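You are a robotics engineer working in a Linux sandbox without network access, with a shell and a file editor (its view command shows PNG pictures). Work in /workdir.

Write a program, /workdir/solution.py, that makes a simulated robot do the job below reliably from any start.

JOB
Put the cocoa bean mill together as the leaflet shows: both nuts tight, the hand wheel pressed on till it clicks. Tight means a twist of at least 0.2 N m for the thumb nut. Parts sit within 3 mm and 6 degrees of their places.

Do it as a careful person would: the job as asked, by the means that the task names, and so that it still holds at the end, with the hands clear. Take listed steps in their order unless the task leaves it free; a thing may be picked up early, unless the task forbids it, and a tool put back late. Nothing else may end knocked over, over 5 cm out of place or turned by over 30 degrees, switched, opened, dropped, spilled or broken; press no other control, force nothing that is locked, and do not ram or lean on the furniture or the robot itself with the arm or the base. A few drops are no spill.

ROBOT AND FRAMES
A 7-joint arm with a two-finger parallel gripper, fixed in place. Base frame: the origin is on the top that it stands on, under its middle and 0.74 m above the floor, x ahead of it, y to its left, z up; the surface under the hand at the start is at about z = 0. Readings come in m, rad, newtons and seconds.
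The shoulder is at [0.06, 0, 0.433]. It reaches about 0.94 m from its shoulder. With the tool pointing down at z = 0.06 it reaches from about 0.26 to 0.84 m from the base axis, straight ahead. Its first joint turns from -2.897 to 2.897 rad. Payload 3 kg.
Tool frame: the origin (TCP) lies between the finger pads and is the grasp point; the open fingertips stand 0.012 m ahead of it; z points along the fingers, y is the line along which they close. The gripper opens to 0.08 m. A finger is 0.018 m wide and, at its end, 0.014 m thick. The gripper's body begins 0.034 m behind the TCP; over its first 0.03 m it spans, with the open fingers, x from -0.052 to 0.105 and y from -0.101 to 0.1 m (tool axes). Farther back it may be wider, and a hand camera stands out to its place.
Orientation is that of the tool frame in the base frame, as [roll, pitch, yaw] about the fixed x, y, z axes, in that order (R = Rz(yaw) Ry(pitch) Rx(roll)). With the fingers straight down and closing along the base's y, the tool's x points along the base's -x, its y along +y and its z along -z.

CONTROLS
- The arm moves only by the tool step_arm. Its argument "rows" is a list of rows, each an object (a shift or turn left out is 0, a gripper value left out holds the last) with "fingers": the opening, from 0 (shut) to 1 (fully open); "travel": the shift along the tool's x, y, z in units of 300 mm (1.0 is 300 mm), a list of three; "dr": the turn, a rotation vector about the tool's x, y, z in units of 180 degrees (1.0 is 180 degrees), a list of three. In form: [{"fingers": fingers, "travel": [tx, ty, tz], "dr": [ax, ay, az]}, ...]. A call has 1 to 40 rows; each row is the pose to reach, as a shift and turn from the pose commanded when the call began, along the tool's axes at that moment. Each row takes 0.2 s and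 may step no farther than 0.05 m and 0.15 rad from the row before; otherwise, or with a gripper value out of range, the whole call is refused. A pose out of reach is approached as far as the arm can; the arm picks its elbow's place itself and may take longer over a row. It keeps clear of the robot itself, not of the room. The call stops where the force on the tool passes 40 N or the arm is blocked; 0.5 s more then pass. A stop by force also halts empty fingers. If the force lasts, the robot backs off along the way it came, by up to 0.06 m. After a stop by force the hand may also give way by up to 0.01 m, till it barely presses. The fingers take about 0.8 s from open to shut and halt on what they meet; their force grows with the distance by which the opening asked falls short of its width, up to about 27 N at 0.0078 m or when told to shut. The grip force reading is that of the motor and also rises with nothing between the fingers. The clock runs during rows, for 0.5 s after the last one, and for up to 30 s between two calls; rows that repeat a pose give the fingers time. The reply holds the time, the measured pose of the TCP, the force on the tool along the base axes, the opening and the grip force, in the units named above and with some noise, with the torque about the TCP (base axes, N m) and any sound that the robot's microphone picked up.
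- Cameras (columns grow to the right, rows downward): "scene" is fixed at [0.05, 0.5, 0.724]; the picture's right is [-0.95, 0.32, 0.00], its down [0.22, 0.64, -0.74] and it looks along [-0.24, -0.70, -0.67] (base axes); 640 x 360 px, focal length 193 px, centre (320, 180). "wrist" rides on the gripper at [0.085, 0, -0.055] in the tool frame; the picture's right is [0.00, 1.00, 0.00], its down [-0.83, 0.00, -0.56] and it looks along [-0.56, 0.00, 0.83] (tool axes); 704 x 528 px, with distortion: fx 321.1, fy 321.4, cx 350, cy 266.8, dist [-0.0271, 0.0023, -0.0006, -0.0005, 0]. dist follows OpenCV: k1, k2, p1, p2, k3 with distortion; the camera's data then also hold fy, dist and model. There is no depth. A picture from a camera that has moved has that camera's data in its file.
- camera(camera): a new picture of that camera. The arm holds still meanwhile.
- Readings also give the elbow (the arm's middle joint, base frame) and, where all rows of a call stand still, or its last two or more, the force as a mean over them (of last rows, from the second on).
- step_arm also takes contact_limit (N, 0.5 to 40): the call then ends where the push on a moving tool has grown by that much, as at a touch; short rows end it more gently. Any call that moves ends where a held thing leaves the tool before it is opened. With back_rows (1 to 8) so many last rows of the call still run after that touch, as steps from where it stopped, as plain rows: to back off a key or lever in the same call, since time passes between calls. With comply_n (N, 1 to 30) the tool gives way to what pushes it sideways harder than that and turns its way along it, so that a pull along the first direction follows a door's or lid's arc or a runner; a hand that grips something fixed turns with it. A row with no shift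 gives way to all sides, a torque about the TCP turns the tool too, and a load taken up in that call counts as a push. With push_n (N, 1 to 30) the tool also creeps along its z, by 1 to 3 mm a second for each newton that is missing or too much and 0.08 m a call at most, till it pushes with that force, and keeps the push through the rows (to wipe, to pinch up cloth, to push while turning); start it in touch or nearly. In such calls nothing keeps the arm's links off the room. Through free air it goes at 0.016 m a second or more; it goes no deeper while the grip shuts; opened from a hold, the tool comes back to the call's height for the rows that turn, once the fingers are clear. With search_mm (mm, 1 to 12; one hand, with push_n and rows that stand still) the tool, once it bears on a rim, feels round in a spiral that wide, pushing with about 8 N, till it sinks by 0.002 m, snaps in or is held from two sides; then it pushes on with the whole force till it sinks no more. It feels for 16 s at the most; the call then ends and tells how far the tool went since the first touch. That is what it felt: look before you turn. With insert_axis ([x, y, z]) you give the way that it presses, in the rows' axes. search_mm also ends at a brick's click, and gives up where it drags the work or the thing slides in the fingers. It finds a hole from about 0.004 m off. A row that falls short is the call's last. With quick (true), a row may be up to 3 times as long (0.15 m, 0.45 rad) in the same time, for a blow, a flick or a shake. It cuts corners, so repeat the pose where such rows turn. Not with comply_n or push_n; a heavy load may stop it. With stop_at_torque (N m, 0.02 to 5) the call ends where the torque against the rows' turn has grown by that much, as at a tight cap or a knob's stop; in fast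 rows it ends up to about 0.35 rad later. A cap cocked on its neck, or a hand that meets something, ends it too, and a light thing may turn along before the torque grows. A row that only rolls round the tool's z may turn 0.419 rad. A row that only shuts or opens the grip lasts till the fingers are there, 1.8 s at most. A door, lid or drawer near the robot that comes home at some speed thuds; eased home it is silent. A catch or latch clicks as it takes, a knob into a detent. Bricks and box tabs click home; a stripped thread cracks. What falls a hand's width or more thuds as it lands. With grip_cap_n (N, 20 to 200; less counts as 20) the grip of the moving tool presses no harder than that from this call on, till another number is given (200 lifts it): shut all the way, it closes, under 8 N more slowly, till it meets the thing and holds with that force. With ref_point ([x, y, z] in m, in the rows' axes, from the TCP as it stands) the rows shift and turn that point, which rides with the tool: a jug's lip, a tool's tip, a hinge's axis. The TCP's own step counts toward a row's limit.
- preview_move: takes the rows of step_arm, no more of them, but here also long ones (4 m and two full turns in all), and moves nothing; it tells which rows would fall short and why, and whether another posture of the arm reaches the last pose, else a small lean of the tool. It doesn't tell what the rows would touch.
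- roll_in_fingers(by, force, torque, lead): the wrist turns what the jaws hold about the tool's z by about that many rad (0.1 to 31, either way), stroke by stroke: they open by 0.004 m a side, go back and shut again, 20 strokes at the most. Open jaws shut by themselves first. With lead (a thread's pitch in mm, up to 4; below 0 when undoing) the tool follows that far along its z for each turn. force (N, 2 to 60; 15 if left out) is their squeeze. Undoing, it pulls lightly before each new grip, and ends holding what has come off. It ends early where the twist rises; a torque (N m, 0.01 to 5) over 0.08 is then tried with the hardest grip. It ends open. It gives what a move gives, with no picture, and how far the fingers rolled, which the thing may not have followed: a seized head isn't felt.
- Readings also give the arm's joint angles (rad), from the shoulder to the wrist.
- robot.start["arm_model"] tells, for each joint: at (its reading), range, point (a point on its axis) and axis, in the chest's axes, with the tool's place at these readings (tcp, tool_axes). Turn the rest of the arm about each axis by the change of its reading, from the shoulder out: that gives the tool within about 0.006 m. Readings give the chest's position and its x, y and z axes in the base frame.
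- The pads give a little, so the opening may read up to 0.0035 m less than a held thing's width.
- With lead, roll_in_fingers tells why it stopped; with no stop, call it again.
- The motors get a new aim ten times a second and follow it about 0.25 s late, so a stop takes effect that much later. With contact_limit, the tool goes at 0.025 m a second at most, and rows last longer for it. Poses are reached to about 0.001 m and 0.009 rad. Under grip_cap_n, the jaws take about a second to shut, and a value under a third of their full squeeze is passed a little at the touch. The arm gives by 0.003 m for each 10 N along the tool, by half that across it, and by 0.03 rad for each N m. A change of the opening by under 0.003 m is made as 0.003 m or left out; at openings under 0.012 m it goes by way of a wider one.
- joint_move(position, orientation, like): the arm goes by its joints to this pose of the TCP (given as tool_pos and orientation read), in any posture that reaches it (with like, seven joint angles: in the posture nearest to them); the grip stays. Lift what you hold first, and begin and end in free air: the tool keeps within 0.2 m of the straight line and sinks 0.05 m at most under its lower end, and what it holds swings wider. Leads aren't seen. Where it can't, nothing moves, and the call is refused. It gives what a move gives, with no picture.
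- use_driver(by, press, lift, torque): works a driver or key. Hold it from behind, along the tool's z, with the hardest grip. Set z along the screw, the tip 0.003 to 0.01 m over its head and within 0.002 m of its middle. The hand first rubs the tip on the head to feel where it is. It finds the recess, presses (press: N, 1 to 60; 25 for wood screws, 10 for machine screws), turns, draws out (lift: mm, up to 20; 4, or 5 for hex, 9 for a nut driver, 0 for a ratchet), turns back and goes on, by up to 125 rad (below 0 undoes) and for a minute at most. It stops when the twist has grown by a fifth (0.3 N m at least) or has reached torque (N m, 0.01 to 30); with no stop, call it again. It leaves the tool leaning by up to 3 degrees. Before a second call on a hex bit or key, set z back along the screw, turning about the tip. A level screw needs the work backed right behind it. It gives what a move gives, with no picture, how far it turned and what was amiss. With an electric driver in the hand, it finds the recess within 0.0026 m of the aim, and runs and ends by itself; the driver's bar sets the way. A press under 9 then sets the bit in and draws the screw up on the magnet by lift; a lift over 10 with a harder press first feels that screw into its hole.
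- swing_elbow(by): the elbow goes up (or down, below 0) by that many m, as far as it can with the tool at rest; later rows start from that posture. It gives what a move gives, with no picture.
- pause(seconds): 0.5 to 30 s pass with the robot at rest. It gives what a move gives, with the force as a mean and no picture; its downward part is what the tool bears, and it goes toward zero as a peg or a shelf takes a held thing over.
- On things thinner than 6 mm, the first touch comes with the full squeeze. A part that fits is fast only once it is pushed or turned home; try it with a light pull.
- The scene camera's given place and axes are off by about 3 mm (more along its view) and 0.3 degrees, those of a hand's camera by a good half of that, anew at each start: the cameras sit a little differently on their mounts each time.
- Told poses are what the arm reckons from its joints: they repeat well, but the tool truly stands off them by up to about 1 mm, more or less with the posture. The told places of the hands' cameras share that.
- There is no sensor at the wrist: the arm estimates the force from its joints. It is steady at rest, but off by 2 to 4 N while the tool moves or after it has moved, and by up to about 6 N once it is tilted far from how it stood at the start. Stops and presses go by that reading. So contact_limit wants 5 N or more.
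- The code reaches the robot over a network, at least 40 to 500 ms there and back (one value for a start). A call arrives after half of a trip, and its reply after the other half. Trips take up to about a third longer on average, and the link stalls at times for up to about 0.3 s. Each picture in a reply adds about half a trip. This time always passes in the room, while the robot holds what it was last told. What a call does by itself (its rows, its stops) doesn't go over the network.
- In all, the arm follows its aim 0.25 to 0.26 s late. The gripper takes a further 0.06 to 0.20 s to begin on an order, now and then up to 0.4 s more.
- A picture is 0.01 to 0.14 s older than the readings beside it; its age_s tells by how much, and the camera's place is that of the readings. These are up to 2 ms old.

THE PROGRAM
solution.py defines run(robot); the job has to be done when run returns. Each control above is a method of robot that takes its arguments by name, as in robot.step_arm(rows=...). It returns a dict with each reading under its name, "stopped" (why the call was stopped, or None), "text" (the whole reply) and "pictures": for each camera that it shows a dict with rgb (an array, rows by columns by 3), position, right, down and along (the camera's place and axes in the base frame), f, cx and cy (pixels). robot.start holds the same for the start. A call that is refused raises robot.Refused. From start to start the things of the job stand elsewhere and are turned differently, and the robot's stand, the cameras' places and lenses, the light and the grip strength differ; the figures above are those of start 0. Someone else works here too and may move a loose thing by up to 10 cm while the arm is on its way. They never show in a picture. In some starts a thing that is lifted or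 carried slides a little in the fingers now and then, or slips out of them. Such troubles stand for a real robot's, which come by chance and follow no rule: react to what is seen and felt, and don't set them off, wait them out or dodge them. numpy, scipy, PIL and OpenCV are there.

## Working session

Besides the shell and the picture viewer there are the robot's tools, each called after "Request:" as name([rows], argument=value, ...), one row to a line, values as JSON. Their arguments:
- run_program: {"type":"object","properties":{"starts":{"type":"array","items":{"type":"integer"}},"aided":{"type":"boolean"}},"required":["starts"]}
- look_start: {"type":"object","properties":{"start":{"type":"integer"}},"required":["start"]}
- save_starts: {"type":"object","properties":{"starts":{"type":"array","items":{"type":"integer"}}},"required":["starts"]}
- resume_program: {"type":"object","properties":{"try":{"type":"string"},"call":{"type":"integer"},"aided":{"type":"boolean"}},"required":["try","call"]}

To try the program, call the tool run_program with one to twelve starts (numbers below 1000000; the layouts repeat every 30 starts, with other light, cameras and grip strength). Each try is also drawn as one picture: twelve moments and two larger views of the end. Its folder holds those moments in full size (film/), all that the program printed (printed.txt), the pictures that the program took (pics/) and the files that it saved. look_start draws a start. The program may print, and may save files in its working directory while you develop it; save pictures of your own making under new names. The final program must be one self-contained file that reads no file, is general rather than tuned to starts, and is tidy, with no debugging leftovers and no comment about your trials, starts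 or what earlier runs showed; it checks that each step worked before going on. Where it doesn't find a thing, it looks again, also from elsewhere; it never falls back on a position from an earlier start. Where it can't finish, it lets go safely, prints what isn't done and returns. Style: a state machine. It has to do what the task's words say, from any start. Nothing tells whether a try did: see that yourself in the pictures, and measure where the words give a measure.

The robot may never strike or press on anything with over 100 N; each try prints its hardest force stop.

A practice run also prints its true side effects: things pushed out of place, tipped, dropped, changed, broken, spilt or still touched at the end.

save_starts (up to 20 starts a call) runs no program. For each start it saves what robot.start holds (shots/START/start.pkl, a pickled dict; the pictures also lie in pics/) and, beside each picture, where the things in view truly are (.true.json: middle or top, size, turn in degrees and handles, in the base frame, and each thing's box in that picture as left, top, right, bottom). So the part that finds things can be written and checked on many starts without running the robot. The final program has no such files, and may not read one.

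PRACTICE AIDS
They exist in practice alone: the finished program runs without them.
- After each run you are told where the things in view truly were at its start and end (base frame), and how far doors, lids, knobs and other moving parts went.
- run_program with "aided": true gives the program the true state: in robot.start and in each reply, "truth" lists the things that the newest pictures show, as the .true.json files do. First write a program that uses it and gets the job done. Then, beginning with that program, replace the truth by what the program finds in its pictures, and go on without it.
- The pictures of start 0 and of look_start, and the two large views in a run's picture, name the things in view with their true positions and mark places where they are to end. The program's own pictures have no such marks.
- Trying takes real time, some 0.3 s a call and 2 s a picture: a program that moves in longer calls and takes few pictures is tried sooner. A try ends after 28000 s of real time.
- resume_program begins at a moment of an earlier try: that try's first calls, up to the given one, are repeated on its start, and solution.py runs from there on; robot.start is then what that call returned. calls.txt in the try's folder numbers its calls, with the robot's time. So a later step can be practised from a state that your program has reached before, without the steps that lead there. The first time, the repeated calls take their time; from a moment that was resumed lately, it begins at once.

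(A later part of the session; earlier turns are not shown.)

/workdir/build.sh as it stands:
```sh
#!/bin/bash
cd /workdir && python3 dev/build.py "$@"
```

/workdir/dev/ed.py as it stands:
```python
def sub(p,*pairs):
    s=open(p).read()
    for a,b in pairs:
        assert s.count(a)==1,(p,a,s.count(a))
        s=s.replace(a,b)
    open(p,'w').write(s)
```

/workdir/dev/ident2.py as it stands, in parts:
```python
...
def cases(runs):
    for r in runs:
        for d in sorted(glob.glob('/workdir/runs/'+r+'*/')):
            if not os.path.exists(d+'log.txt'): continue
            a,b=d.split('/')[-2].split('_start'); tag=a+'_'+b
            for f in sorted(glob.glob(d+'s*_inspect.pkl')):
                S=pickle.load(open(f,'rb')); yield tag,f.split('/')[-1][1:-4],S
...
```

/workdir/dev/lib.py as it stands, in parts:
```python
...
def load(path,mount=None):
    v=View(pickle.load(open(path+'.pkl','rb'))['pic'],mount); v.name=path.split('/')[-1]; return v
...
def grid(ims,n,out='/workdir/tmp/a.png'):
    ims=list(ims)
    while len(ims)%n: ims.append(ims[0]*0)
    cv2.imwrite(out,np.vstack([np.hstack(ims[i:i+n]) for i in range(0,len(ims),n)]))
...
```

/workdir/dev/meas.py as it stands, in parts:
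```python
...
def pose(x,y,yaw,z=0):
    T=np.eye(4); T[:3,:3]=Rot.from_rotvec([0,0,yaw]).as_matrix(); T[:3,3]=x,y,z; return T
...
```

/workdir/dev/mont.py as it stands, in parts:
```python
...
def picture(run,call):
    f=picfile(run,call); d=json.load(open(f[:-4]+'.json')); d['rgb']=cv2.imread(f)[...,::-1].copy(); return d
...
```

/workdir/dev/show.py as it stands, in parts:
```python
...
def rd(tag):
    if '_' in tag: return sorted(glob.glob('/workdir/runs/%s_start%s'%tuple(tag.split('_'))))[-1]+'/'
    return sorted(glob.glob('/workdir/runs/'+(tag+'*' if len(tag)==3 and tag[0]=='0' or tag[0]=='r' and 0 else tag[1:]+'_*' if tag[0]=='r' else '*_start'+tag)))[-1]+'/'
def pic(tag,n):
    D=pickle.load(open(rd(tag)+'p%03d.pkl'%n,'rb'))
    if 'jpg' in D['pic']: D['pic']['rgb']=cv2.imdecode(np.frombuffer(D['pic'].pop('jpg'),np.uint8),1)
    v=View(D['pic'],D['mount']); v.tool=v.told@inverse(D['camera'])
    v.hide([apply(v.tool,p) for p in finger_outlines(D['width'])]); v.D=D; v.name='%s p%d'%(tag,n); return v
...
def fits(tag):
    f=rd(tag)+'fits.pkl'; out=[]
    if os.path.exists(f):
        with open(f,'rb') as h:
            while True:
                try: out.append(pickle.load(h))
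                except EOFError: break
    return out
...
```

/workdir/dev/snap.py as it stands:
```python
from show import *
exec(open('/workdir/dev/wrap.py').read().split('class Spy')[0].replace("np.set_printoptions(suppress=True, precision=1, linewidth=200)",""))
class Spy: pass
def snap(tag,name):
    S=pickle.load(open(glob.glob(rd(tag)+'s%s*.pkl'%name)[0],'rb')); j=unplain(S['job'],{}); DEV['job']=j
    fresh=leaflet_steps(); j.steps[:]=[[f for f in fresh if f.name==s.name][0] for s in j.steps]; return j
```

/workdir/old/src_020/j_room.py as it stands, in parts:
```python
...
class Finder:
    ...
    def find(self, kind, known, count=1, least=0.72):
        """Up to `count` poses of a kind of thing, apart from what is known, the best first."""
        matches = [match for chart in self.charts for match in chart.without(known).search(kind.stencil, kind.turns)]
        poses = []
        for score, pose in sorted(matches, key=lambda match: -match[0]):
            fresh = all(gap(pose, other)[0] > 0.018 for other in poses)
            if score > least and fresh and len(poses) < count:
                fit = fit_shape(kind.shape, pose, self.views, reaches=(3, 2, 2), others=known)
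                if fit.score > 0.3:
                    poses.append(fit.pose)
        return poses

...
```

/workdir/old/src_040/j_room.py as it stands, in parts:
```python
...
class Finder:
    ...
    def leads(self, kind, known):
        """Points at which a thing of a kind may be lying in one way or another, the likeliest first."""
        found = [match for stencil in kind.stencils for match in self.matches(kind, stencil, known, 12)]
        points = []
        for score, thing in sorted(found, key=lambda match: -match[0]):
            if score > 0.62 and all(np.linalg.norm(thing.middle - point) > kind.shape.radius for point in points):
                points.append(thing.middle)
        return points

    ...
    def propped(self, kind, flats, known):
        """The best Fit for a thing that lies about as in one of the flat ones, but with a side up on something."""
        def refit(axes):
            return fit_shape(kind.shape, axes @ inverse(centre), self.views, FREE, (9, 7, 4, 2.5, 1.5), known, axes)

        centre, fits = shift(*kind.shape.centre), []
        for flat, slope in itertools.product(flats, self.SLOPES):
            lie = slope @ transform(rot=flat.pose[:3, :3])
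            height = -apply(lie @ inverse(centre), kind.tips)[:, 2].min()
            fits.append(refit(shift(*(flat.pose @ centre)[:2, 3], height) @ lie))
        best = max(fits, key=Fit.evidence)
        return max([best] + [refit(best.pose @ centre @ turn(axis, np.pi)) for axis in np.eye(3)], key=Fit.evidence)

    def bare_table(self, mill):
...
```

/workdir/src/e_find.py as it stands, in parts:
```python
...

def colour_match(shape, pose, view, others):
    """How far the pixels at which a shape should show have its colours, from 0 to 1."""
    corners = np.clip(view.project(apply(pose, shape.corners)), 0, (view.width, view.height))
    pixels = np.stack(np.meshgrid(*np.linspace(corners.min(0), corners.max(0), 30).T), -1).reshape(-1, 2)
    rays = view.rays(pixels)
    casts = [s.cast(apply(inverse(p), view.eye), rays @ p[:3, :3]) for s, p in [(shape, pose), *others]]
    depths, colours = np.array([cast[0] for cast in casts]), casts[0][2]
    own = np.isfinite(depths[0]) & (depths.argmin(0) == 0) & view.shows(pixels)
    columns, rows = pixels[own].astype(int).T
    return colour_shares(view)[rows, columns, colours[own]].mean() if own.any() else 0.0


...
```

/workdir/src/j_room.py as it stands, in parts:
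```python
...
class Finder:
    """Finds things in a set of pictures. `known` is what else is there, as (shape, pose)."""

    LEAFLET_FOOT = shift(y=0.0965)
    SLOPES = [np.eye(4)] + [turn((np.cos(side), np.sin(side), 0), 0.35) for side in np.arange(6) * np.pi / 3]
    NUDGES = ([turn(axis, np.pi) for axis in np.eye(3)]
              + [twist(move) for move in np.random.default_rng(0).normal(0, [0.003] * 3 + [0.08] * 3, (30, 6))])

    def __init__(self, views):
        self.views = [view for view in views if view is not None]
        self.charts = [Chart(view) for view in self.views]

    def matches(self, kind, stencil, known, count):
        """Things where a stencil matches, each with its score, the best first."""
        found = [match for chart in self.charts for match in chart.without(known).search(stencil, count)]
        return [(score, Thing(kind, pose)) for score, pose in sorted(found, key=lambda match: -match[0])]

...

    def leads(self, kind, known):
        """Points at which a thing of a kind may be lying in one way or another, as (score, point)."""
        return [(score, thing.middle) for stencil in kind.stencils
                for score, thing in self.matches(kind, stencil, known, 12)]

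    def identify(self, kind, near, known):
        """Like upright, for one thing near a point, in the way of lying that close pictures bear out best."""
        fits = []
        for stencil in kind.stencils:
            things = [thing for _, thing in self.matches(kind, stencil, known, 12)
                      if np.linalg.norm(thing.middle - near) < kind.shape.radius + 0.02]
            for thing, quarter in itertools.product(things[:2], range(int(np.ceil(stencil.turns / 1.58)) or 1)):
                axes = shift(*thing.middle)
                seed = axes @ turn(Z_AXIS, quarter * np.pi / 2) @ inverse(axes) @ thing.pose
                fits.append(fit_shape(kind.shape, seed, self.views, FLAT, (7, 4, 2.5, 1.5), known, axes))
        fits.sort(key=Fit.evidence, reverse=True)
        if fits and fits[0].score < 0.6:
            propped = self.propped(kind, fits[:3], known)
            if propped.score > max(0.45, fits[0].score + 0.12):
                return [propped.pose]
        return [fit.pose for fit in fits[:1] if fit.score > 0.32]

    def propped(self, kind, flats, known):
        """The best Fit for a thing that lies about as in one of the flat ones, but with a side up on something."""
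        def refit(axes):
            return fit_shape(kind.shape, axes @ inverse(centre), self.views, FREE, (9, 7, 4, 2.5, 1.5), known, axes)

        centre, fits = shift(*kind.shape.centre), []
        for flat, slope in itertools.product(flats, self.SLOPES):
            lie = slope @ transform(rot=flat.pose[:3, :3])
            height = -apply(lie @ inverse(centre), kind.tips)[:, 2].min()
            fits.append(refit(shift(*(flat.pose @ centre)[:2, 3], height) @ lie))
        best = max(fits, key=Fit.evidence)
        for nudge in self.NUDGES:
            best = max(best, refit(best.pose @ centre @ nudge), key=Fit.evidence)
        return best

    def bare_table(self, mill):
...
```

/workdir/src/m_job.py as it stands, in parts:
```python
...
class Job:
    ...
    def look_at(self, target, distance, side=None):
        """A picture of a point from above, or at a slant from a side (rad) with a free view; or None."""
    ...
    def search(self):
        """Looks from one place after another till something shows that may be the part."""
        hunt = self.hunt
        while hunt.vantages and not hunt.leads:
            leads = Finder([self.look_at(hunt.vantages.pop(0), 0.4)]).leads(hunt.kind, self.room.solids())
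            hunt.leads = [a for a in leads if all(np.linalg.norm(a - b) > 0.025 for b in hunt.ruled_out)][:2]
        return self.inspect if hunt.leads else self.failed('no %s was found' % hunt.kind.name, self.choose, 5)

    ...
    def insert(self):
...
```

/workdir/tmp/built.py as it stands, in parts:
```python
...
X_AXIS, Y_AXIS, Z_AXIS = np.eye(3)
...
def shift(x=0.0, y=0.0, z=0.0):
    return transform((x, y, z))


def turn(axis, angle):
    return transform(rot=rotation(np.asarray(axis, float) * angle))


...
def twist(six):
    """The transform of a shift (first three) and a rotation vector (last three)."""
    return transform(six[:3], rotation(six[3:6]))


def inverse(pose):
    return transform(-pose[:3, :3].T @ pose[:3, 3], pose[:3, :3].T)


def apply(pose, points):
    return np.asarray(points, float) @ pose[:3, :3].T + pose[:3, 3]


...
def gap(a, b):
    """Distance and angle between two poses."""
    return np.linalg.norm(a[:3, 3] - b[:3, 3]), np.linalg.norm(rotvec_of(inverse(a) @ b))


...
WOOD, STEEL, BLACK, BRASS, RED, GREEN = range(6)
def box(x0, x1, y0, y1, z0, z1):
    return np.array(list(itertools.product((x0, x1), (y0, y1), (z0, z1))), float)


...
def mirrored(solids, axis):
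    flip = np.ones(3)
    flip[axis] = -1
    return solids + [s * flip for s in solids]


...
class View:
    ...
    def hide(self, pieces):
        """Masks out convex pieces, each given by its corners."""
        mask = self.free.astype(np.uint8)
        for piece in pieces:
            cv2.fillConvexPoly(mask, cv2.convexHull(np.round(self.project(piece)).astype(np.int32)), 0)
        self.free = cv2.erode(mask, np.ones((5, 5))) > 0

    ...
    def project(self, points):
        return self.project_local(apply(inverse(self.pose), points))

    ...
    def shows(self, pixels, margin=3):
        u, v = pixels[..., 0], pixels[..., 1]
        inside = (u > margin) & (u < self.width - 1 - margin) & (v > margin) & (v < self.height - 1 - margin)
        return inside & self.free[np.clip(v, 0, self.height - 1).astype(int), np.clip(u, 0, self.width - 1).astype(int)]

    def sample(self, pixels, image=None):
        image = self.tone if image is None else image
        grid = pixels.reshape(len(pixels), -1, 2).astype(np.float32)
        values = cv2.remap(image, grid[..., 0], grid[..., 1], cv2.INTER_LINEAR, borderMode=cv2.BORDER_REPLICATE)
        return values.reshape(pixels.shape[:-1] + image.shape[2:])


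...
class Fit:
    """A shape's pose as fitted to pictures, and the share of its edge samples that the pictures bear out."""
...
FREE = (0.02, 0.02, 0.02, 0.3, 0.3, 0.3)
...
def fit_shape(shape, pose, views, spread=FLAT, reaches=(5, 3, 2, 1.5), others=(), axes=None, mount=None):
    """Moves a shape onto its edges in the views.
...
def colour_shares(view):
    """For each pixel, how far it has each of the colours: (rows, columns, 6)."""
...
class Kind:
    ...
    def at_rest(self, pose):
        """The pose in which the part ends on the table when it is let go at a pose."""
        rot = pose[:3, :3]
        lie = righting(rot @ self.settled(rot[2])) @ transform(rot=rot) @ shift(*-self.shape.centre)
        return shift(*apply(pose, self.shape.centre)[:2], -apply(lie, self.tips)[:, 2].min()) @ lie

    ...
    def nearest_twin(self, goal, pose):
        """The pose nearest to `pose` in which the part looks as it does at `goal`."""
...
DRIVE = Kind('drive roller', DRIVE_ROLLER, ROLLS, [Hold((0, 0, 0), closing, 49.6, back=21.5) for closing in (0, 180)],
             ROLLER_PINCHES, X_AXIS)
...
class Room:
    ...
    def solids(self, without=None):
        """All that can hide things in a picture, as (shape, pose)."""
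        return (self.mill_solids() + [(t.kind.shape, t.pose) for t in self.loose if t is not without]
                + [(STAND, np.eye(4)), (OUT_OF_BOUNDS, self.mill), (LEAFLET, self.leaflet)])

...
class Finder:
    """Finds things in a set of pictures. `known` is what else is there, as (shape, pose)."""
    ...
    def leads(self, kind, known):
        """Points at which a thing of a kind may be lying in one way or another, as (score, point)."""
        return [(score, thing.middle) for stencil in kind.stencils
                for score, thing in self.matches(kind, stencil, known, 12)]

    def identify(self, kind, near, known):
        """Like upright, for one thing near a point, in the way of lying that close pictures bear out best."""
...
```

```bash
cd /workdir/dev && export OMP_NUM_THREADS=1 OPENBLAS_NUM_THREADS=1; cat > nest.py <<'E'
from ident2 import *
def maps(views,known):
    out=[]
    for v in views:
        w=copy.copy(v); w.hide([apply(p,piece) for s,p in known for piece in s.pieces if (apply(inverse(v.pose)@p,piece)[:,2]>0.02).all()])
        out.append(cv2.GaussianBlur(np.where(w.free,1-colour_shares(v)[...,WOOD],0.6).astype(np.float32),(0,0),SIG))
    return out
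def nestled(kind,axes,views,ms,rng):
    sh=kind.shape
    pts=np.vstack([sh.corners,sh.corners[sh.ends].mean(1)])-sh.centre
    pts=pts[rng.permutation(len(pts))[:250]]
    for scale in 0.8**np.arange(12):
        m=rng.normal(0,scale*np.array([0.005]*3+[0.2]*3),(300,6))
        moves=np.tile(np.eye(4),(len(m),1,1)); moves[:,:3,:3]=Rotation.from_rotvec(m[:,3:]).as_matrix(); moves[:,:3,3]=m[:,:3]
        poses=axes@moves
        P=pts@poses[:,:3,:3].transpose(0,2,1)+poses[:,None,:3,3]
        sc=0
        for v,mp in zip(views,ms):
            px=v.project(P); sc=sc+np.where(v.shows(px),v.sample(px,mp),0.6).mean(1)
        axes=axes@twist(m[np.argsort(-sc)[:15]].mean(0))
    return axes
SIG=float(sys.argv[1])
seen={}
for tag,name,S in cases(['040_start160','024','040_start157','035_start155','040_start167','040_start162','029_start127']):
    j=snap(tag,name); K=j.hunt.kind; R=j.room; point=np.array(j.hunt.leads[0]); vs=[pic(tag,S['n']+i) for i in (1,2,3)]
    seen[K.name]=seen.get(K.name,0)+1
    if seen[K.name]>3: continue
    if K is DRIVE: T=fit_shape(K.shape,R.mill@shift(-0.2459,0.0345,0.0241)@turn(Z_AXIS,-0.104)@turn(Y_AXIS,0.273),vs,FREE,(2.5,1.5),R.solids()).pose
    else: T=Finder(vs).identify(K,point,R.solids())[0]
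    C=shift(*K.shape.centre); rng=np.random.default_rng(1); ms=maps(vs,R.solids()); ok=np.zeros(2); errs=[]; t0=time.time()
    def err(P):
        P2=K.nearest_twin(T,P); return gap(P@C,P2@C)
    for i in range(10):
        axes=T@C@twist(rng.normal(0,[0.005]*3+[0.2]*3))
        a2=nestled(K,axes,vs,ms,rng); errs.append(err(a2@inverse(C)))
        for k,a in enumerate((axes,a2)):
            f=fit_shape(K.shape,a@inverse(C),vs,FREE,(9,7,4,2.5,1.5) if k==0 else (7,4,2.5,1.5),R.solids(),a); e=err(f.pose); ok[k]+=e[0]<0.002 and e[1]<0.05
    print(tag,name,K.name,'tilt %.0f'%np.degrees(gap(T,K.at_rest(T))[1]),'plain/nestled',ok,'median err',np.median(errs,0)*(1e3,57),'%.1fs'%((time.time()-t0)/10),flush=True)
E
(python3 nest.py 4 > ../tmp/n4.txt 2>&1 &); sleep 3; python3 nest.py 2; sleep 3; cat ../tmp/n4.txt
```

```text
040_160 121_inspect drive roller tilt 16 plain/nestled [0. 0.] median err [16.9627 23.6109] 0.2s
040_160 187_inspect drive roller tilt 17 plain/nestled [0. 0.] median err [16.0636 17.447 ] 0.3s
040_160 251_inspect drive roller tilt 16 plain/nestled [1. 0.] median err [15.5755 12.8135] 0.3s
024_81 335_inspect bean hopper tilt 0 plain/nestled [7. 0.] median err [ 3.3841 25.6064] 0.3s
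024_81 368_inspect bean hopper tilt 0 plain/nestled [6. 0.] median err [15.2872 37.0386] 0.3s
040_157 052_inspect bearing block tilt 0 plain/nestled [4. 9.] median err [ 3.8657 11.1709] 0.2s
040_157 122_inspect bearing block tilt 0 plain/nestled [4. 9.] median err [2.6945 5.5651] 0.2s
040_157 158_inspect bearing block tilt 0 plain/nestled [0. 0.] median err [ 3.8393 13.5807] 0.2s
040_157 383_inspect thumb nut tilt 1 plain/nestled [5. 0.] median err [ 2.3774 71.0566] 0.2s
040_157 506_inspect nib pan tilt 0 plain/nestled [2. 0.] median err [20.9352 54.518 ] 0.3s
040_157 550_inspect nib pan tilt 0 plain/nestled [4. 1.] median err [25.7391 49.6306] 0.3s
035_155 282_inspect thumb nut tilt 0 plain/nestled [5. 0.] median err [ 3.3418 71.0899] 0.2s
035_155 308_inspect thumb nut tilt 0 plain/nestled [1. 0.] median err [ 2.9316 48.2371] 0.2s
035_155 476_inspect bean hopper tilt 0 plain/nestled [3. 1.] median err [15.6068 20.466 ] 0.3s
040_167 314_inspect hand wheel tilt 0 plain/nestled [3. 0.] median err [ 3.9905 64.1192] 0.2s
040_162 148_inspect clamp bar tilt 0 plain/nestled [3. 0.] median err [15.701   5.9575] 0.1s
040_162 180_inspect clamp bar tilt 0 plain/nestled [8. 0.] median err [17.2408  7.9826] 0.1s
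029_127 259_inspect clamp bar tilt 0 plain/nestled [7. 0.] median err [15.7598  7.4273] 0.1s
029_127 502_inspect nib pan tilt 0 plain/nestled [5. 0.] median err [23.4074 56.9012] 0.3s
040_160 121_inspect drive roller tilt 16 plain/nestled [0. 0.] median err [17.9582 22.4342] 0.2s
040_160 187_inspect drive roller tilt 17 plain/nestled [0. 0.] median err [17.4383 17.0736] 0.3s
040_160 251_inspect drive roller tilt 16 plain/nestled [1. 0.] median err [17.0174 17.6623] 0.3s
024_81 335_inspect bean hopper tilt 0 plain/nestled [7. 0.] median err [ 1.647  25.6656] 0.3s
024_81 368_inspect bean hopper tilt 0 plain/nestled [6. 0.] median err [15.9406 36.8964] 0.3s
040_157 052_inspect bearing block tilt 0 plain/nestled [ 4. 10.] median err [3.9689 2.7712] 0.2s
040_157 122_inspect bearing block tilt 0 plain/nestled [4. 9.] median err [3.4881 3.2974] 0.2s
040_157 158_inspect bearing block tilt 0 plain/nestled [0. 0.] median err [ 4.043  13.4996] 0.2s
040_157 383_inspect thumb nut tilt 1 plain/nestled [5. 0.] median err [ 3.3786 67.7763] 0.2s
040_157 506_inspect nib pan tilt 0 plain/nestled [2. 0.] median err [23.3077 72.0949] 0.2s
040_157 550_inspect nib pan tilt 0 plain/nestled [4. 0.] median err [26.5089 62.9249] 0.2s
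035_155 282_inspect thumb nut tilt 0 plain/nestled [5. 0.] median err [ 3.6478 68.9141] 0.2s
035_155 308_inspect thumb nut tilt 0 plain/nestled [1. 1.] median err [ 1.7322 52.5238] 0.2s
035_155 476_inspect bean hopper tilt 0 plain/nestled [3. 0.] median err [16.9018 24.4736] 0.3s
040_167 314_inspect hand wheel tilt 0 plain/nestled [3. 0.] median err [ 4.6828 82.7186] 0.2s
040_162 148_inspect clamp bar tilt 0 plain/nestled [3. 0.] median err [17.5031  6.581 ] 0.1s
040_162 180_inspect clamp bar tilt 0 plain/nestled [8. 0.] median err [17.6646  9.9819] 0.1s
029_127 259_inspect clamp bar tilt 0 plain/nestled [7. 0.] median err [18.6998  4.4085] 0.1s
029_127 502_inspect nib pan tilt 0 plain/nestled [5. 0.] median err [22.8297 73.0237] 0.3s
```

```bash
cd /workdir/dev && export OMP_NUM_THREADS=1 OPENBLAS_NUM_THREADS=1; cat > nest.py <<'E'
from ident2 import *
def cutout(v):
    w=copy.copy(v); w.tone=GAIN*cv2.GaussianBlur(colour_shares(v)[...,[WOOD,WOOD]],(0,0),1.0); return w
GAIN=float(sys.argv[1])
seen={}
for tag,name,S in cases(['040_start160','024','040_start157','035_start155','040_start167','040_start162','029_start127']):
    j=snap(tag,name); K=j.hunt.kind; R=j.room; point=np.array(j.hunt.leads[0]); vs=[pic(tag,S['n']+i) for i in (1,2,3)]
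    seen[K.name]=seen.get(K.name,0)+1
    if seen[K.name]>3: continue
    if K is DRIVE: T=fit_shape(K.shape,R.mill@shift(-0.2459,0.0345,0.0241)@turn(Z_AXIS,-0.104)@turn(Y_AXIS,0.273),vs,FREE,(2.5,1.5),R.solids()).pose
    else: T=Finder(vs).identify(K,point,R.solids())[0]
    C=shift(*K.shape.centre); rng=np.random.default_rng(1); cs=[cutout(v) for v in vs]; ok=np.zeros(2); errs=[]; t0=time.time()
    def err(P):
        P2=K.nearest_twin(T,P); return gap(P@C,P2@C)
    for i in range(20):
        a=T@C@twist(rng.normal(0,[0.005]*3+[0.2]*3))
        P=fit_shape(K.shape,a@inverse(C),cs,FREE,(20,14,9,6),R.solids(),a).pose; errs.append(err(P))
        for k,p in enumerate((a@inverse(C),P)):
            f=fit_shape(K.shape,p,vs,FREE,(9,7,4,2.5,1.5) if k==0 else (6,4,2.5,1.5),R.solids(),p@C); e=err(f.pose); ok[k]+=e[0]<0.002 and e[1]<0.05
    print(tag,name,K.name,'tilt %.0f'%np.degrees(gap(T,K.at_rest(T))[1]),'plain/cut',ok,'median err',np.round(np.median(errs,0)*(1e3,57),1),'%.1fs'%((time.time()-t0)/20),flush=True)
E
(python3 nest.py 15 > ../tmp/n4.txt 2>&1 &); sleep 3; python3 nest.py 40; sleep 5; cat ../tmp/n4.txt
```

```text
040_160 121_inspect drive roller tilt 16 plain/cut [2. 2.] median err [ 5.2 11.6] 0.2s
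040_160 187_inspect drive roller tilt 17 plain/cut [1. 4.] median err [5.6 9.5] 0.2s
040_160 251_inspect drive roller tilt 16 plain/cut [0. 2.] median err [5.  9.7] 0.2s
024_81 335_inspect bean hopper tilt 0 plain/cut [13. 19.] median err [0.3 0.7] 0.4s
024_81 368_inspect bean hopper tilt 0 plain/cut [ 8. 19.] median err [0.4 0.9] 0.5s
040_157 052_inspect bearing block tilt 0 plain/cut [13. 19.] median err [0.8 0.9] 0.2s
040_157 122_inspect bearing block tilt 0 plain/cut [12. 19.] median err [2.4 0.5] 0.2s
040_157 158_inspect bearing block tilt 0 plain/cut [0. 0.] median err [1.2 1.7] 0.2s
040_157 383_inspect thumb nut tilt 1 plain/cut [16.  5.] median err [ 2.2 34. ] 0.1s
040_157 506_inspect nib pan tilt 0 plain/cut [1. 0.] median err [1.2 0.2] 0.3s
040_157 550_inspect nib pan tilt 0 plain/cut [ 8. 20.] median err [0.6 1.2] 0.3s
035_155 282_inspect thumb nut tilt 0 plain/cut [15.  4.] median err [ 1.1 40.2] 0.1s
035_155 308_inspect thumb nut tilt 0 plain/cut [13.  5.] median err [ 2.1 38.5] 0.1s
035_155 476_inspect bean hopper tilt 0 plain/cut [ 7. 20.] median err [0.5 0.3] 0.4s
040_167 314_inspect hand wheel tilt 0 plain/cut [11. 20.] median err [0.8 2.4] 0.2s
040_162 148_inspect clamp bar tilt 0 plain/cut [8. 6.] median err [1.4 7.8] 0.1s
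040_162 180_inspect clamp bar tilt 0 plain/cut [13. 18.] median err [ 3. 14.] 0.1s
029_127 259_inspect clamp bar tilt 0 plain/cut [14. 14.] median err [0.8 5.6] 0.1s
029_127 502_inspect nib pan tilt 0 plain/cut [ 9. 20.] median err [0.6 1.4] 0.3s
040_160 121_inspect drive roller tilt 16 plain/cut [2. 3.] median err [ 6.5 12.6] 0.2s
040_160 187_inspect drive roller tilt 17 plain/cut [1. 4.] median err [5.4 9.3] 0.2s
040_160 251_inspect drive roller tilt 16 plain/cut [0. 3.] median err [5.2 9.9] 0.2s
024_81 335_inspect bean hopper tilt 0 plain/cut [13. 19.] median err [0.3 1. ] 0.4s
024_81 368_inspect bean hopper tilt 0 plain/cut [ 8. 18.] median err [0.4 0.9] 0.5s
040_157 052_inspect bearing block tilt 0 plain/cut [13. 19.] median err [0.7 0.7] 0.2s
040_157 122_inspect bearing block tilt 0 plain/cut [12. 19.] median err [2.3 0.6] 0.2s
040_157 158_inspect bearing block tilt 0 plain/cut [0. 0.] median err [1.2 1.5] 0.2s
040_157 383_inspect thumb nut tilt 1 plain/cut [16.  4.] median err [ 2.3 33.4] 0.1s
040_157 506_inspect nib pan tilt 0 plain/cut [1. 0.] median err [1.2 0.2] 0.3s
040_157 550_inspect nib pan tilt 0 plain/cut [ 8. 20.] median err [0.6 1.1] 0.3s
035_155 282_inspect thumb nut tilt 0 plain/cut [15.  5.] median err [ 1.1 38.9] 0.1s
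035_155 308_inspect thumb nut tilt 0 plain/cut [13.  6.] median err [ 2.2 39.2] 0.1s
035_155 476_inspect bean hopper tilt 0 plain/cut [ 7. 20.] median err [0.5 0.3] 0.4s
040_167 314_inspect hand wheel tilt 0 plain/cut [11. 20.] median err [0.8 2.4] 0.2s
040_162 148_inspect clamp bar tilt 0 plain/cut [8. 7.] median err [ 2.4 14.8] 0.1s
040_162 180_inspect clamp bar tilt 0 plain/cut [13. 19.] median err [ 3.1 14.1] 0.1s
029_127 259_inspect clamp bar tilt 0 plain/cut [14. 13.] median err [ 1.8 14.7] 0.1s
029_127 502_inspect nib pan tilt 0 plain/cut [ 9. 20.] median err [0.6 1.4] 0.3s
```

```bash
cd /workdir && export OMP_NUM_THREADS=1 OPENBLAS_NUM_THREADS=1; cp old/src_040/j_room.py src/j_room.py; python3 - <<'E'
import sys; sys.path.insert(0,'/workdir/dev')
from ed import sub
sub('src/e_find.py',
('''def colour_match(shape''','''def cut_out(view):
    """A copy of a view in which only the outlines of things against the wood show."""
    plain = copy.copy(view)
    plain.tone = 40 * cv2.GaussianBlur(colour_shares(view)[..., [WOOD, WOOD]], (0, 0), 1.0)
    return plain


def colour_match(shape'''))
sub('src/j_room.py',
('''for side in np.arange(6) * np.pi / 3]

''','''for side in np.arange(6) * np.pi / 3]
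    NUDGES = ([turn(axis, np.pi) for axis in np.eye(3)]
              + [twist(move) for move in np.random.default_rng(0).normal(0, [0.003] * 3 + [0.08] * 3, (25, 6))])

'''),
('''    def leads(self, kind, known):
        """Points at which a thing of a kind may be lying in one way or another, the likeliest first."""
''','''    def leads(self, kind, known, least):
        """Points at which a thing of a kind, lying in one way or another, has at least that score; the best first."""
'''),
('score > 0.62 and','score > least and'),
('''        centre, fits = shift(*kind.shape.centre), []
''','''        centre, outlines, fits = shift(*kind.shape.centre), [cut_out(view) for view in self.views], []
'''),
('''            height = -apply(lie @ inverse(centre), kind.tips)[:, 2].min()
            fits.append(refit(shift(*(flat.pose @ centre)[:2, 3], height) @ lie))
''','''            axes = shift(*(flat.pose @ centre)[:2, 3], -apply(lie @ inverse(centre), kind.tips)[:, 2].min()) @ lie
            rough = fit_shape(kind.shape, axes @ inverse(centre), outlines, FREE, (20, 14, 9, 6), known, axes)
            fits.append(refit(rough.pose @ centre))
'''),
('''        return max([best] + [refit(best.pose @ centre @ turn(axis, np.pi)) for axis in np.eye(3)], key=Fit.evidence)
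''','''        for nudge in self.NUDGES:
            best = max(best, refit(best.pose @ centre @ nudge), key=Fit.evidence)
        return best
'''))
sub('src/m_job.py',
('''        """Looks from one place after another till something shows that may be the part."""
''','''        """Looks from one place after another till something shows that may be the part. Ever less will do."""
'''),
('''            leads = Finder([self.look_at(hunt.vantages.pop(0), 0.4)]).leads(hunt.kind, self.room.solids())
''','''            least = 0.62 if len(hunt.vantages) > 12 else 0.47
            leads = Finder([self.look_at(hunt.vantages.pop(0), 0.4)]).leads(hunt.kind, self.room.solids(), least)
'''))
E
cd dev; (python3 ident2.py 021 > ../tmp/i_new_a.txt 2>&1 &) ; sleep 3; time python3 ident2.py 022 023 024 040 > ../tmp/i_new_b.txt 2>&1; sleep 10; cat ../tmp/i_new_a.txt ../tmp/i_new_b.txt | grep -v "ok .*tilt [01] "; cat ../tmp/i_new_?.txt | wc -l
```

```text
021_60 117_inspect bearing block true   70 | none 4.2s
021_61 220_inspect clamp bar     true  532 | none 4.5s
021_61 229_inspect clamp bar     true  559 | WRONG score 0.44 col 0.78 err 518 tilt 27 4.3s
021_61 245_inspect clamp bar     true   57 | WRONG score 0.36 col 0.43 err 29 tilt 0 4.1s
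021_61 254_inspect clamp bar     true  175 | WRONG score 0.45 col 0.45 err 185 tilt 20 4.1s
021_61 266_inspect clamp bar     true  491 | none 4.4s
021_61 276_inspect clamp bar     true  528 | none 4.5s
021_61 289_inspect clamp bar     true   60 | ok    score 0.62 col 0.82 err 1 tilt 13 4.4s
021_61 444_inspect hand wheel    true   51 | none 5.6s
021_61 459_inspect hand wheel    true   68 | none 5.4s
021_61 497_inspect hand wheel    true   55 | none 5.6s
021_61 518_inspect hand wheel    true   68 | none 5.5s
021_61 568_inspect hand wheel    true   54 | none 6.0s
021_61 589_inspect hand wheel    true   69 | none 5.3s
021_65 394_inspect hand wheel    true   50 | none 6.1s
021_65 421_inspect hand wheel    true   70 | none 6.4s
021_65 460_inspect hand wheel    true   50 | none 6.6s
021_65 478_inspect hand wheel    true   70 | none 6.2s
021_65 529_inspect hand wheel    true   50 | none 6.2s
021_65 547_inspect hand wheel    true   70 | none 5.8s
021_69 361_inspect bean hopper   true  164 | none 13.9s
022_76 369_inspect hand wheel    true    6 | ok    score 0.67 col 0.96 err 1 tilt 4 1.5s
040_160 121_inspect drive roller  true  104 | none 5.5s
040_160 187_inspect drive roller  true  104 | ok    score 0.52 col 0.81 err 2 tilt 16 6.0s
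040_160 251_inspect drive roller  true  104 | ok    score 0.50 col 0.82 err 2 tilt 16 5.6s
040_162 180_inspect clamp bar     true 9000 | WRONG score 0.83 col 0.78 err 9000 tilt 0 0.9s
113
real	7m23.854s
user	7m21.072s
sys	0m0.758s
```

```bash
cd /workdir/dev && export OMP_NUM_THREADS=1 OPENBLAS_NUM_THREADS=1; cat > t5.py <<'E'
from snap import *
ims=[]
for tag,name in (('035_150','189_search'),('027_103','237_search'),('021_61','229_inspect'),('021_61','444_inspect')):
    S=pickle.load(open(rd(tag)+'s'+name+'.pkl','rb')); v=pic(tag,S['n']+1); M=v.D['mill']
    im=np.ascontiguousarray(v.rgb[...,::-1]).copy()
    for y,c in ((0.335,(255,0,255)),(0.398,(0,255,255)),(0.437,(0,0,255))):
        for x in np.arange(-0.7,0.7,0.05):
            P=apply(M,[(x,y,0)])
            if (P[0]-v.eye)@v.pose[:3,2]>0.05:
                p=v.project(P)[0]; cv2.circle(im,(int(p[0]),int(p[1])),2,c,-1)
    ims.append(im)
grid(ims,2)
E
python3 t5.py
```

```text
(no output)
```

View /workdir/tmp/a.png

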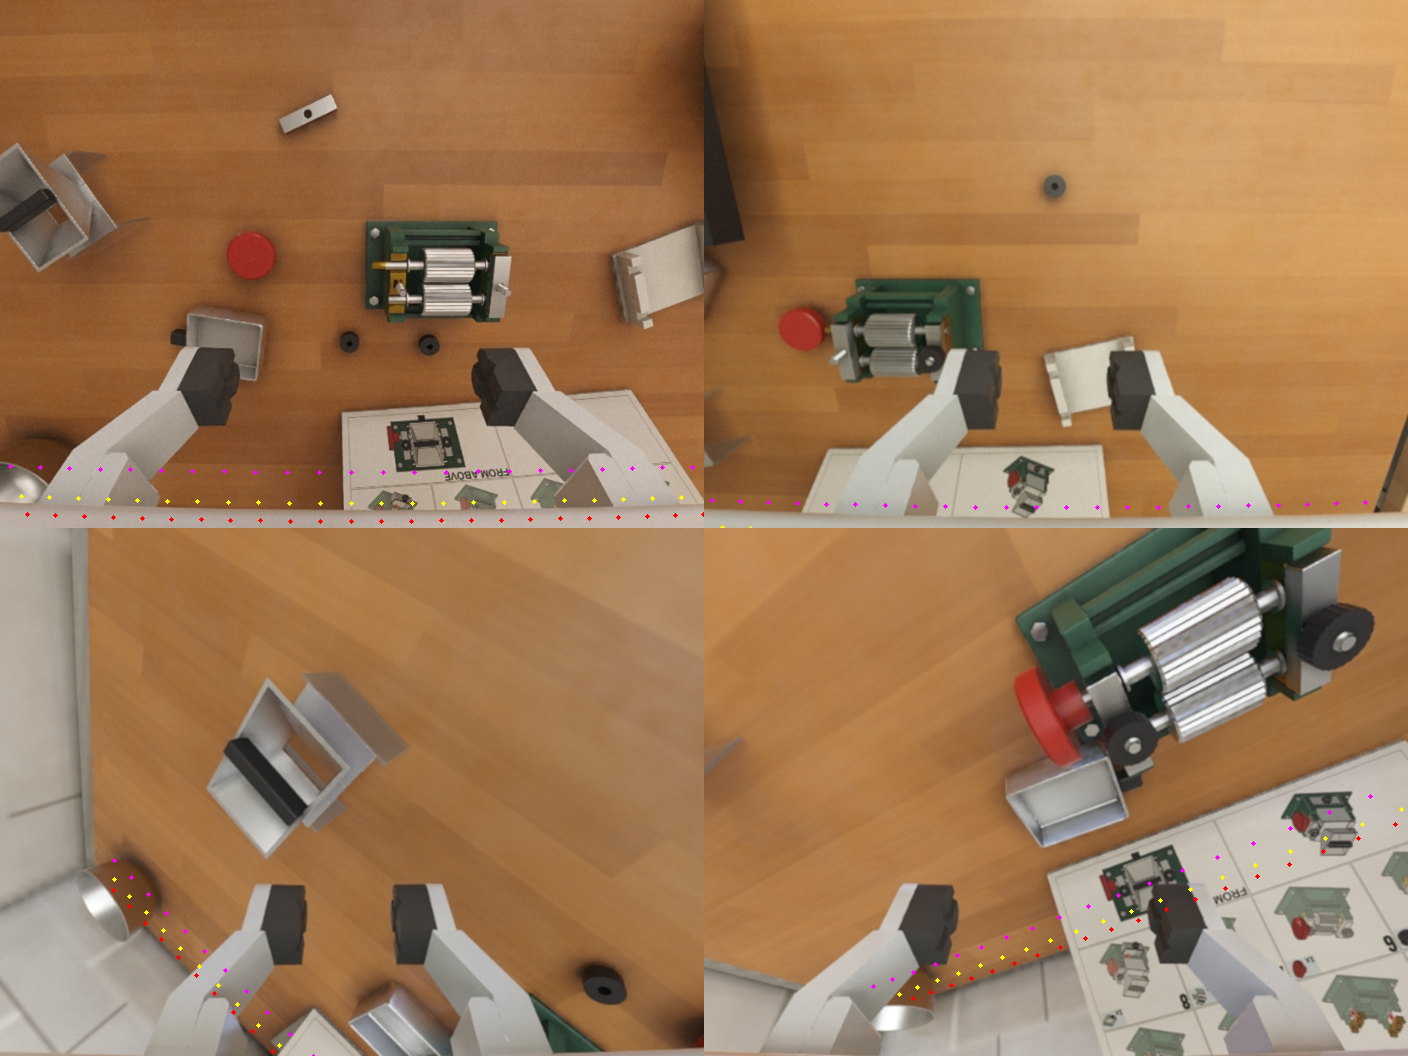

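```bash
cd /workdir && cat src/g_body.py; sed -n '1,/^class Planner/p' src/h_arm.py
```

```text
# --------------------------------------------------------------------------
# The robot's own body, in mm
# --------------------------------------------------------------------------

WIDEST = 0.08
RELEASE_SLACK = 0.0025

# The gripper without its fingers, in the tool's axes, with 3 mm to spare.
HAND = Boxes.around([box(-24, 24, -105, 105, -55, -31.5), box(-34, 34, -106, 106, -108, -55),
                     box(-56, -29, -20, 20, -80, -38), box(63, 110, -19, 19, -83, -42),
                     box(25, 75, -11, 11, -99, -59), box(-25, 25, -97, 103, -159, -105)])

# Balls round the arm's links at the zero posture: link, x, y, z, radius.
ARM_BALLS = np.array([
    (2, 60, 0, 620, 70), (2, 70, 0, 700, 75), (3, 142, 45, 749, 75), (3, 142, -45, 749, 75), (3, 70, 0, 830, 75),
    (4, 60, 0, 900, 65), (4, 60, 45, 975, 55), (4, 60, 75, 1055, 50), (4, 60, 72, 1133, 68),
    (5, 60, 0, 1133, 62), (5, 16, 0, 1128, 62), (5, -28, 0, 1115, 60), (5, -28, 0, 1165, 54),
    (6, -28, 0, 1205, 54)], float)

# The stand's plate, foot and pole, and the arm's column, in the base frame.
STAND = Shape({BLACK: [box(-202, 148, -131, 216, 67, 101.5), box(-115, 115, -80, 80, 0, 66),
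                       box(-80, 80, -115, 115, 0, 66), box(-205, -135, 135, 205, 100, 1400),
                       box(-95, 135, -95, 95, 100, 330)]})


def fingers(opening):
    inner = opening / MM / 2
    return mirrored([box(-9, 9, inner, inner + 14.5, -7, 12), box(-10.5, 10.5, inner + 3, inner + 26.5, -34, -7)], 1)


def gripper(opening, load=None):
    """The boxes of the hand, its fingers and what they hold."""
    return Boxes.joined([HAND, Boxes.around(fingers(opening))] + ([] if load is None else [load]))


def finger_outlines(opening):
    """The convex pieces of both fingers as they look in a picture."""
    def level(z, inner, outer, half):
        return box(-half, half, opening / MM / 2 + inner, opening / MM / 2 + outer, z, z)
    pieces = [np.vstack([level(12.5, -0.3, 12.5, 9.3), level(-6.5, -0.3, 15, 9.3)]),
              np.vstack([level(-5, 4, 15.5, 9.5), level(-24, 10, 27, 11), level(-36, 10, 27, 11)]),
              np.vstack([level(-24, 8, 27, 11), level(-45, -2, 27, 11)])]
    return [piece * MM for piece in mirrored(pieces, 1)]


# --------------------------------------------------------------------------
# Driving the arm
# --------------------------------------------------------------------------

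class Slipped(Exception):
    """What the fingers held has left them."""


class Arm:
    """The robot's controls in terms of poses, with its latest readings."""

    ROW_TIME, MOST_ROWS = 0.2, 40
    GENTLE = 0.012

    def __init__(self, robot):
        self.robot = robot
        self.kinematics = Kinematics(robot.start)
        self.mount = np.zeros(6)
        self.held_width, self.heard = None, ''
        self.note(robot.start)
        self.camera = inverse(self.pose) @ View(robot.start['pictures']['wrist']).told

    def note(self, reply):
        """Takes in a reply; tells whether the call ran to its end."""
        self.pose = transform(reply['tool_pos'], Rotation.from_euler('xyz', reply['orientation']).as_matrix())
        self.q, self.width = np.array(reply['joint angles']), reply['grip_width']
        text = reply.get('text', '')
        self.heard += ''.join(line for line in text.splitlines() if line.startswith('heard'))
        if self.held_width is not None and ('left the tool' in text or self.width < 0.7 * self.held_width - MM):
            self.held_width = None
            raise Slipped
        return reply.get('stopped') is None

    def send(self, steps, opening=None, **options):
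        """Runs steps, given as transforms from the pose at the call's start."""
        rows = [{'travel': (step[:3, 3] / 0.3).tolist(), 'dr': (rotvec_of(step) / np.pi).tolist()} for step in steps]
        if opening is not None:
            for row in rows:
                row['fingers'] = float(np.clip(opening / WIDEST, 0, 1))
        return self.note(self.robot.step_arm(rows=rows, **options))

    def glide(self, *goals, speed=0.15, **options):
        """Moves the tool along straight lines through the goals; tells whether nothing stopped it."""
        path = [self.pose]
        for goal in goals:
            distance, angle = gap(path[-1], goal)
            count = int(max(distance / (speed * self.ROW_TIME), angle / 0.14)) + 1
            path += [blend(path[-1], goal, (i + 1) / count) for i in range(count)]
        for first in range(0, len(path) - 1, self.MOST_ROWS):
            steps = inverse(path[first]) @ np.array(path[first + 1:first + 1 + self.MOST_ROWS])
            if not self.send(steps, **options):
                return False
        return True

    def creep(self, *goals, speed=0.025, limit=10):
        """Like glide, but slowly, and it ends at a touch. It makes up for an aim that a push has left astray."""
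        slowly = functools.partial(self.glide, speed=speed, contact_limit=limit)
        unhindered = slowly(*goals) and (gap(self.pose, goals[-1])[0] < 0.003 or slowly(goals[-1]))
        return unhindered and self.is_at(goals[-1])

    def press(self, direction, force, search):
        """Pushes along a direction, feeling round for a hole that many mm wide, till the tool sinks no more."""
        self.send([np.eye(4)] * 3, push_n=force, search_mm=search, insert_axis=(direction @ self.pose[:3, :3]).tolist())

    def unwind(self):
        """Rolls the hand till the last joint is about midway between its ends."""
        angle = (self.kinematics.low[6] + self.kinematics.high[6]) / 2 - self.q[6]
        self.send([turn(Z_AXIS, part) for part in np.linspace(0, angle, int(abs(angle) / 0.25) + 2)[1:]])

    def screw(self, angle, pitch, torque):
        """Rolls what is between the fingers along its thread; tells whether that ended at the torque."""
        self.held_width = None
        reply = self.robot.roll_in_fingers(by=angle, force=15, torque=torque, lead=np.sign(angle) * pitch / MM)
        return not self.note(reply) and 'torque asked' in reply['stopped']

    def swing(self, q):
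        """Goes to a posture by the joints; tells whether it got there."""
        goal = self.kinematics.forward(q)[0]
        angles = Rotation.from_matrix(goal[:3, :3]).as_euler('xyz')
        reply = self.robot.joint_move(position=goal[:3, 3].tolist(), orientation=angles.tolist(), like=q.tolist())
        return self.note(reply) and self.is_at(goal)

    def bear(self, a, b):
        """Takes the tool the way that the joints would from posture a to b, at the even pace that suits a load."""
        poses = self.kinematics.forward(np.linspace(a, b, 200))
        rows = np.cumsum([0] + [max(d / 0.029, a / 0.135) for d, a in map(gap, poses, poses[1:])])
        stops = np.searchsorted(rows, np.linspace(0, rows[-1], int(rows[-1] * 1.1) + 2)[1:] - 1e-9)
        return self.glide(*poses[stops], speed=0.17) and self.is_at(poses[-1])

    def is_at(self, goal):
        distance, angle = gap(self.pose, goal)
        return distance < 0.01 and angle < 0.1

    def grip(self, opening):
        self.held_width = None
        self.send([np.eye(4)] * 2, opening)

    def take_hold(self, width):
        """Shuts the fingers; tells whether they have met a thing of that width."""
        self.grip(0.0)
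        if -0.003 < self.width - width < 0.0017:
            self.held_width = self.width
        return self.held_width is not None

    def view_of(self, reply):
        """The reply's picture from the hand, with the fingers masked out."""
        view = View(reply['pictures']['wrist'], self.mount)
        self.pose = view.told @ inverse(self.camera)
        view.hide([apply(self.pose, piece) for piece in finger_outlines(self.width)])
        return view

    def look(self):
        return self.view_of(self.robot.camera(camera='wrist'))

    def steady_look(self):
        self.note(self.robot.pause(seconds=0.5))
        return self.look()


# --------------------------------------------------------------------------
# Planning postures and ways that keep clear of things
# --------------------------------------------------------------------------

# Nothing that stands on the table, the leaflet aside, is as high as this.
SAFE_LEVEL = 0.125


class Reach:
    """The tool's way to a working pose: straight from `above` to `ready`, and straight on to `work`."""

    def __init__(self, index, poses, postures, cost):
        self.index, self.cost = index, cost
        self.work, self.ready, self.above = poses
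        self.ready_posture, self.above_posture = postures

    def move(self, change):
        self.work, self.ready, self.above = change @ self.work, change @ self.ready, change @ self.above


class Load:
    """A part's boxes, its pose for each working pose, what it has to keep clear of, and by how much.

    The open hand, as it comes or goes without the part, has to keep clear of the part's `walls` at its `lies`.
    """

    def __init__(self, boxes, poses, obstacles, least, walls=None, lies=None):
        self.boxes, self.poses, self.obstacles, self.least = boxes, poses, obstacles, least
        self.walls, self.lies = walls, poses if lies is None else lies


def tightness(room):
    return 200 * np.maximum(0, 0.008 - room)


class Planner:
```

```bash
cd /workdir && export OMP_NUM_THREADS=1 OPENBLAS_NUM_THREADS=1; python3 - <<'E'
import sys; sys.path.insert(0,'/workdir/dev')
from ed import sub
sub('src/g_body.py',
('''    """The convex pieces of both fingers as they look in a picture."""''','''    """The convex pieces of both fingers, and of the palm behind them, as they look in a picture."""'''),
('''for piece in mirrored(pieces, 1)]''','''for piece in mirrored(pieces, 1) + [box(0, 23, -70, 70, -40, -33.5)]]'''))
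sub('src/j_room.py',
('''        if fits and fits[0].score < 0.6:
            propped = self.propped(kind, fits[:3], known)
            if propped.score > max(0.45, fits[0].score + 0.12):
                return [propped.pose]
        return [fit.pose for fit in fits[:1] if fit.score > 0.32]
''','''        if fits and fits[0].score < 0.6:
            propped = self.propped(kind, fits[:3], known)
            fits = [propped] if propped.score > max(0.45, fits[0].score + 0.12) else fits
        return [fit.pose for fit in fits[:1] if fit.score > 0.32
                and fit.score + max(colour_match(kind.shape, fit.pose, view, known) for view in self.views) > 1.05]
'''))
E
cd dev; cat > t6.py <<'E'
from snap import *
for tag,name in (('035_150','189_search'),('027_103','237_search'),('027_113','244_search'),('040_160','132_search')):
    S=pickle.load(open(rd(tag)+'s'+name+'.pkl','rb')); v=pic(tag,S['n']+1); j=snap(tag,name)
    print(tag,[np.round(apply(inverse(j.room.mill),p)[:2]*1e3).tolist() for p in Finder([v]).leads(j.hunt.kind,j.room.solids(),0.47)], np.argmin(v.free[:,350]))
E
python3 t6.py; cd ..; ./build.sh "dict(verbose=1, limit=2400, until='left clamp bar', resume=('040_start160','121_inspect'), renote=1)"; grep -n "^ *12[01]\b" runs/040_start160/calls.txt
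```

```text
035_150 [[150.0, -180.0], [124.0, -177.0], [160.0, -160.0], [108.0, 276.0], [107.0, 207.0]] 471
027_103 [[-180.0, -175.0]] 481
027_113 [[-242.0, -214.0], [201.0, 230.0], [146.0, 176.0]] 494
040_160 [[-240.0, 36.0]] 499
/workdir/runs/040_start160/s121_inspect.pkl
120:120 213.0 s pause
121:121 213.3 s camera
```

Request:
resume_program(try="040_start160", call=121, aided=true)

```text
start 160: the program ran to its end; ended at 379 s after 97 calls; force stops 0; side effects: none; picture: runs/041_start160/film.png
truly, at the start (base frame, m): brass bearing block middle [0.337, 0.21, 0.009], turned 167.0 degrees; clamp bar middle [0.374, 0.114, 0.006], turned -57.0 degrees; brass bearing block middle [0.489, -0.112, 0.009], turned 91.0 degrees; clamp bar middle [0.468, 0.121, 0.006], turned -23.0 degrees; drive roller middle [0.637, 0.204, 0.027], turned 139.0 degrees; idle roller middle [0.692, 0.168, 0.027], turned 139.0 degrees; bean hopper middle [0.316, -0.167, 0.054], turned 127.0 degrees; nib pan middle [0.116, -0.345, 0.015], turned -75.0 degrees; thumb nut middle [0.042, -0.246, 0.008], turned 73.0 degrees; thumb nut middle [0.195, -0.028, 0.008], turned -47.0 degrees; hand wheel middle [0.286, 0.115, 0.015], turned 127.0 degrees; leaflet middle [0.602, -0.229, 0.133], turned -131.0 degrees; roller rest middle [0.667, 0.19, 0.015], turned -131.0 degrees
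truly, at the end (base frame, m): brass bearing block middle [0.417, 0.038, 0.071], turned 45.0 degrees; clamp bar middle [0.374, 0.114, 0.006], turned -57.0 degrees; brass bearing block middle [0.344, -0.035, 0.071], turned 45.0 degrees; clamp bar middle [0.468, 0.121, 0.006], turned -23.0 degrees; drive roller middle [0.361, 0.008, 0.075], turned 135.0 degrees; idle roller middle [0.394, -0.012, 0.075], turned -45.0 degrees; bean hopper middle [0.316, -0.167, 0.054], turned 127.0 degrees; nib pan middle [0.116, -0.345, 0.015], turned -75.0 degrees; thumb nut middle [0.042, -0.246, 0.008], turned 73.0 degrees; thumb nut middle [0.195, -0.028, 0.008], turned -47.0 degrees; hand wheel middle [0.286, 0.115, 0.015], turned 127.0 degrees; leaflet middle [0.602, -0.229, 0.133], turned -131.0 degrees; roller rest middle [0.668, 0.19, 0.015], turned -131.0 degrees
[choose] left clamp bar t=379 #218 real 159
```

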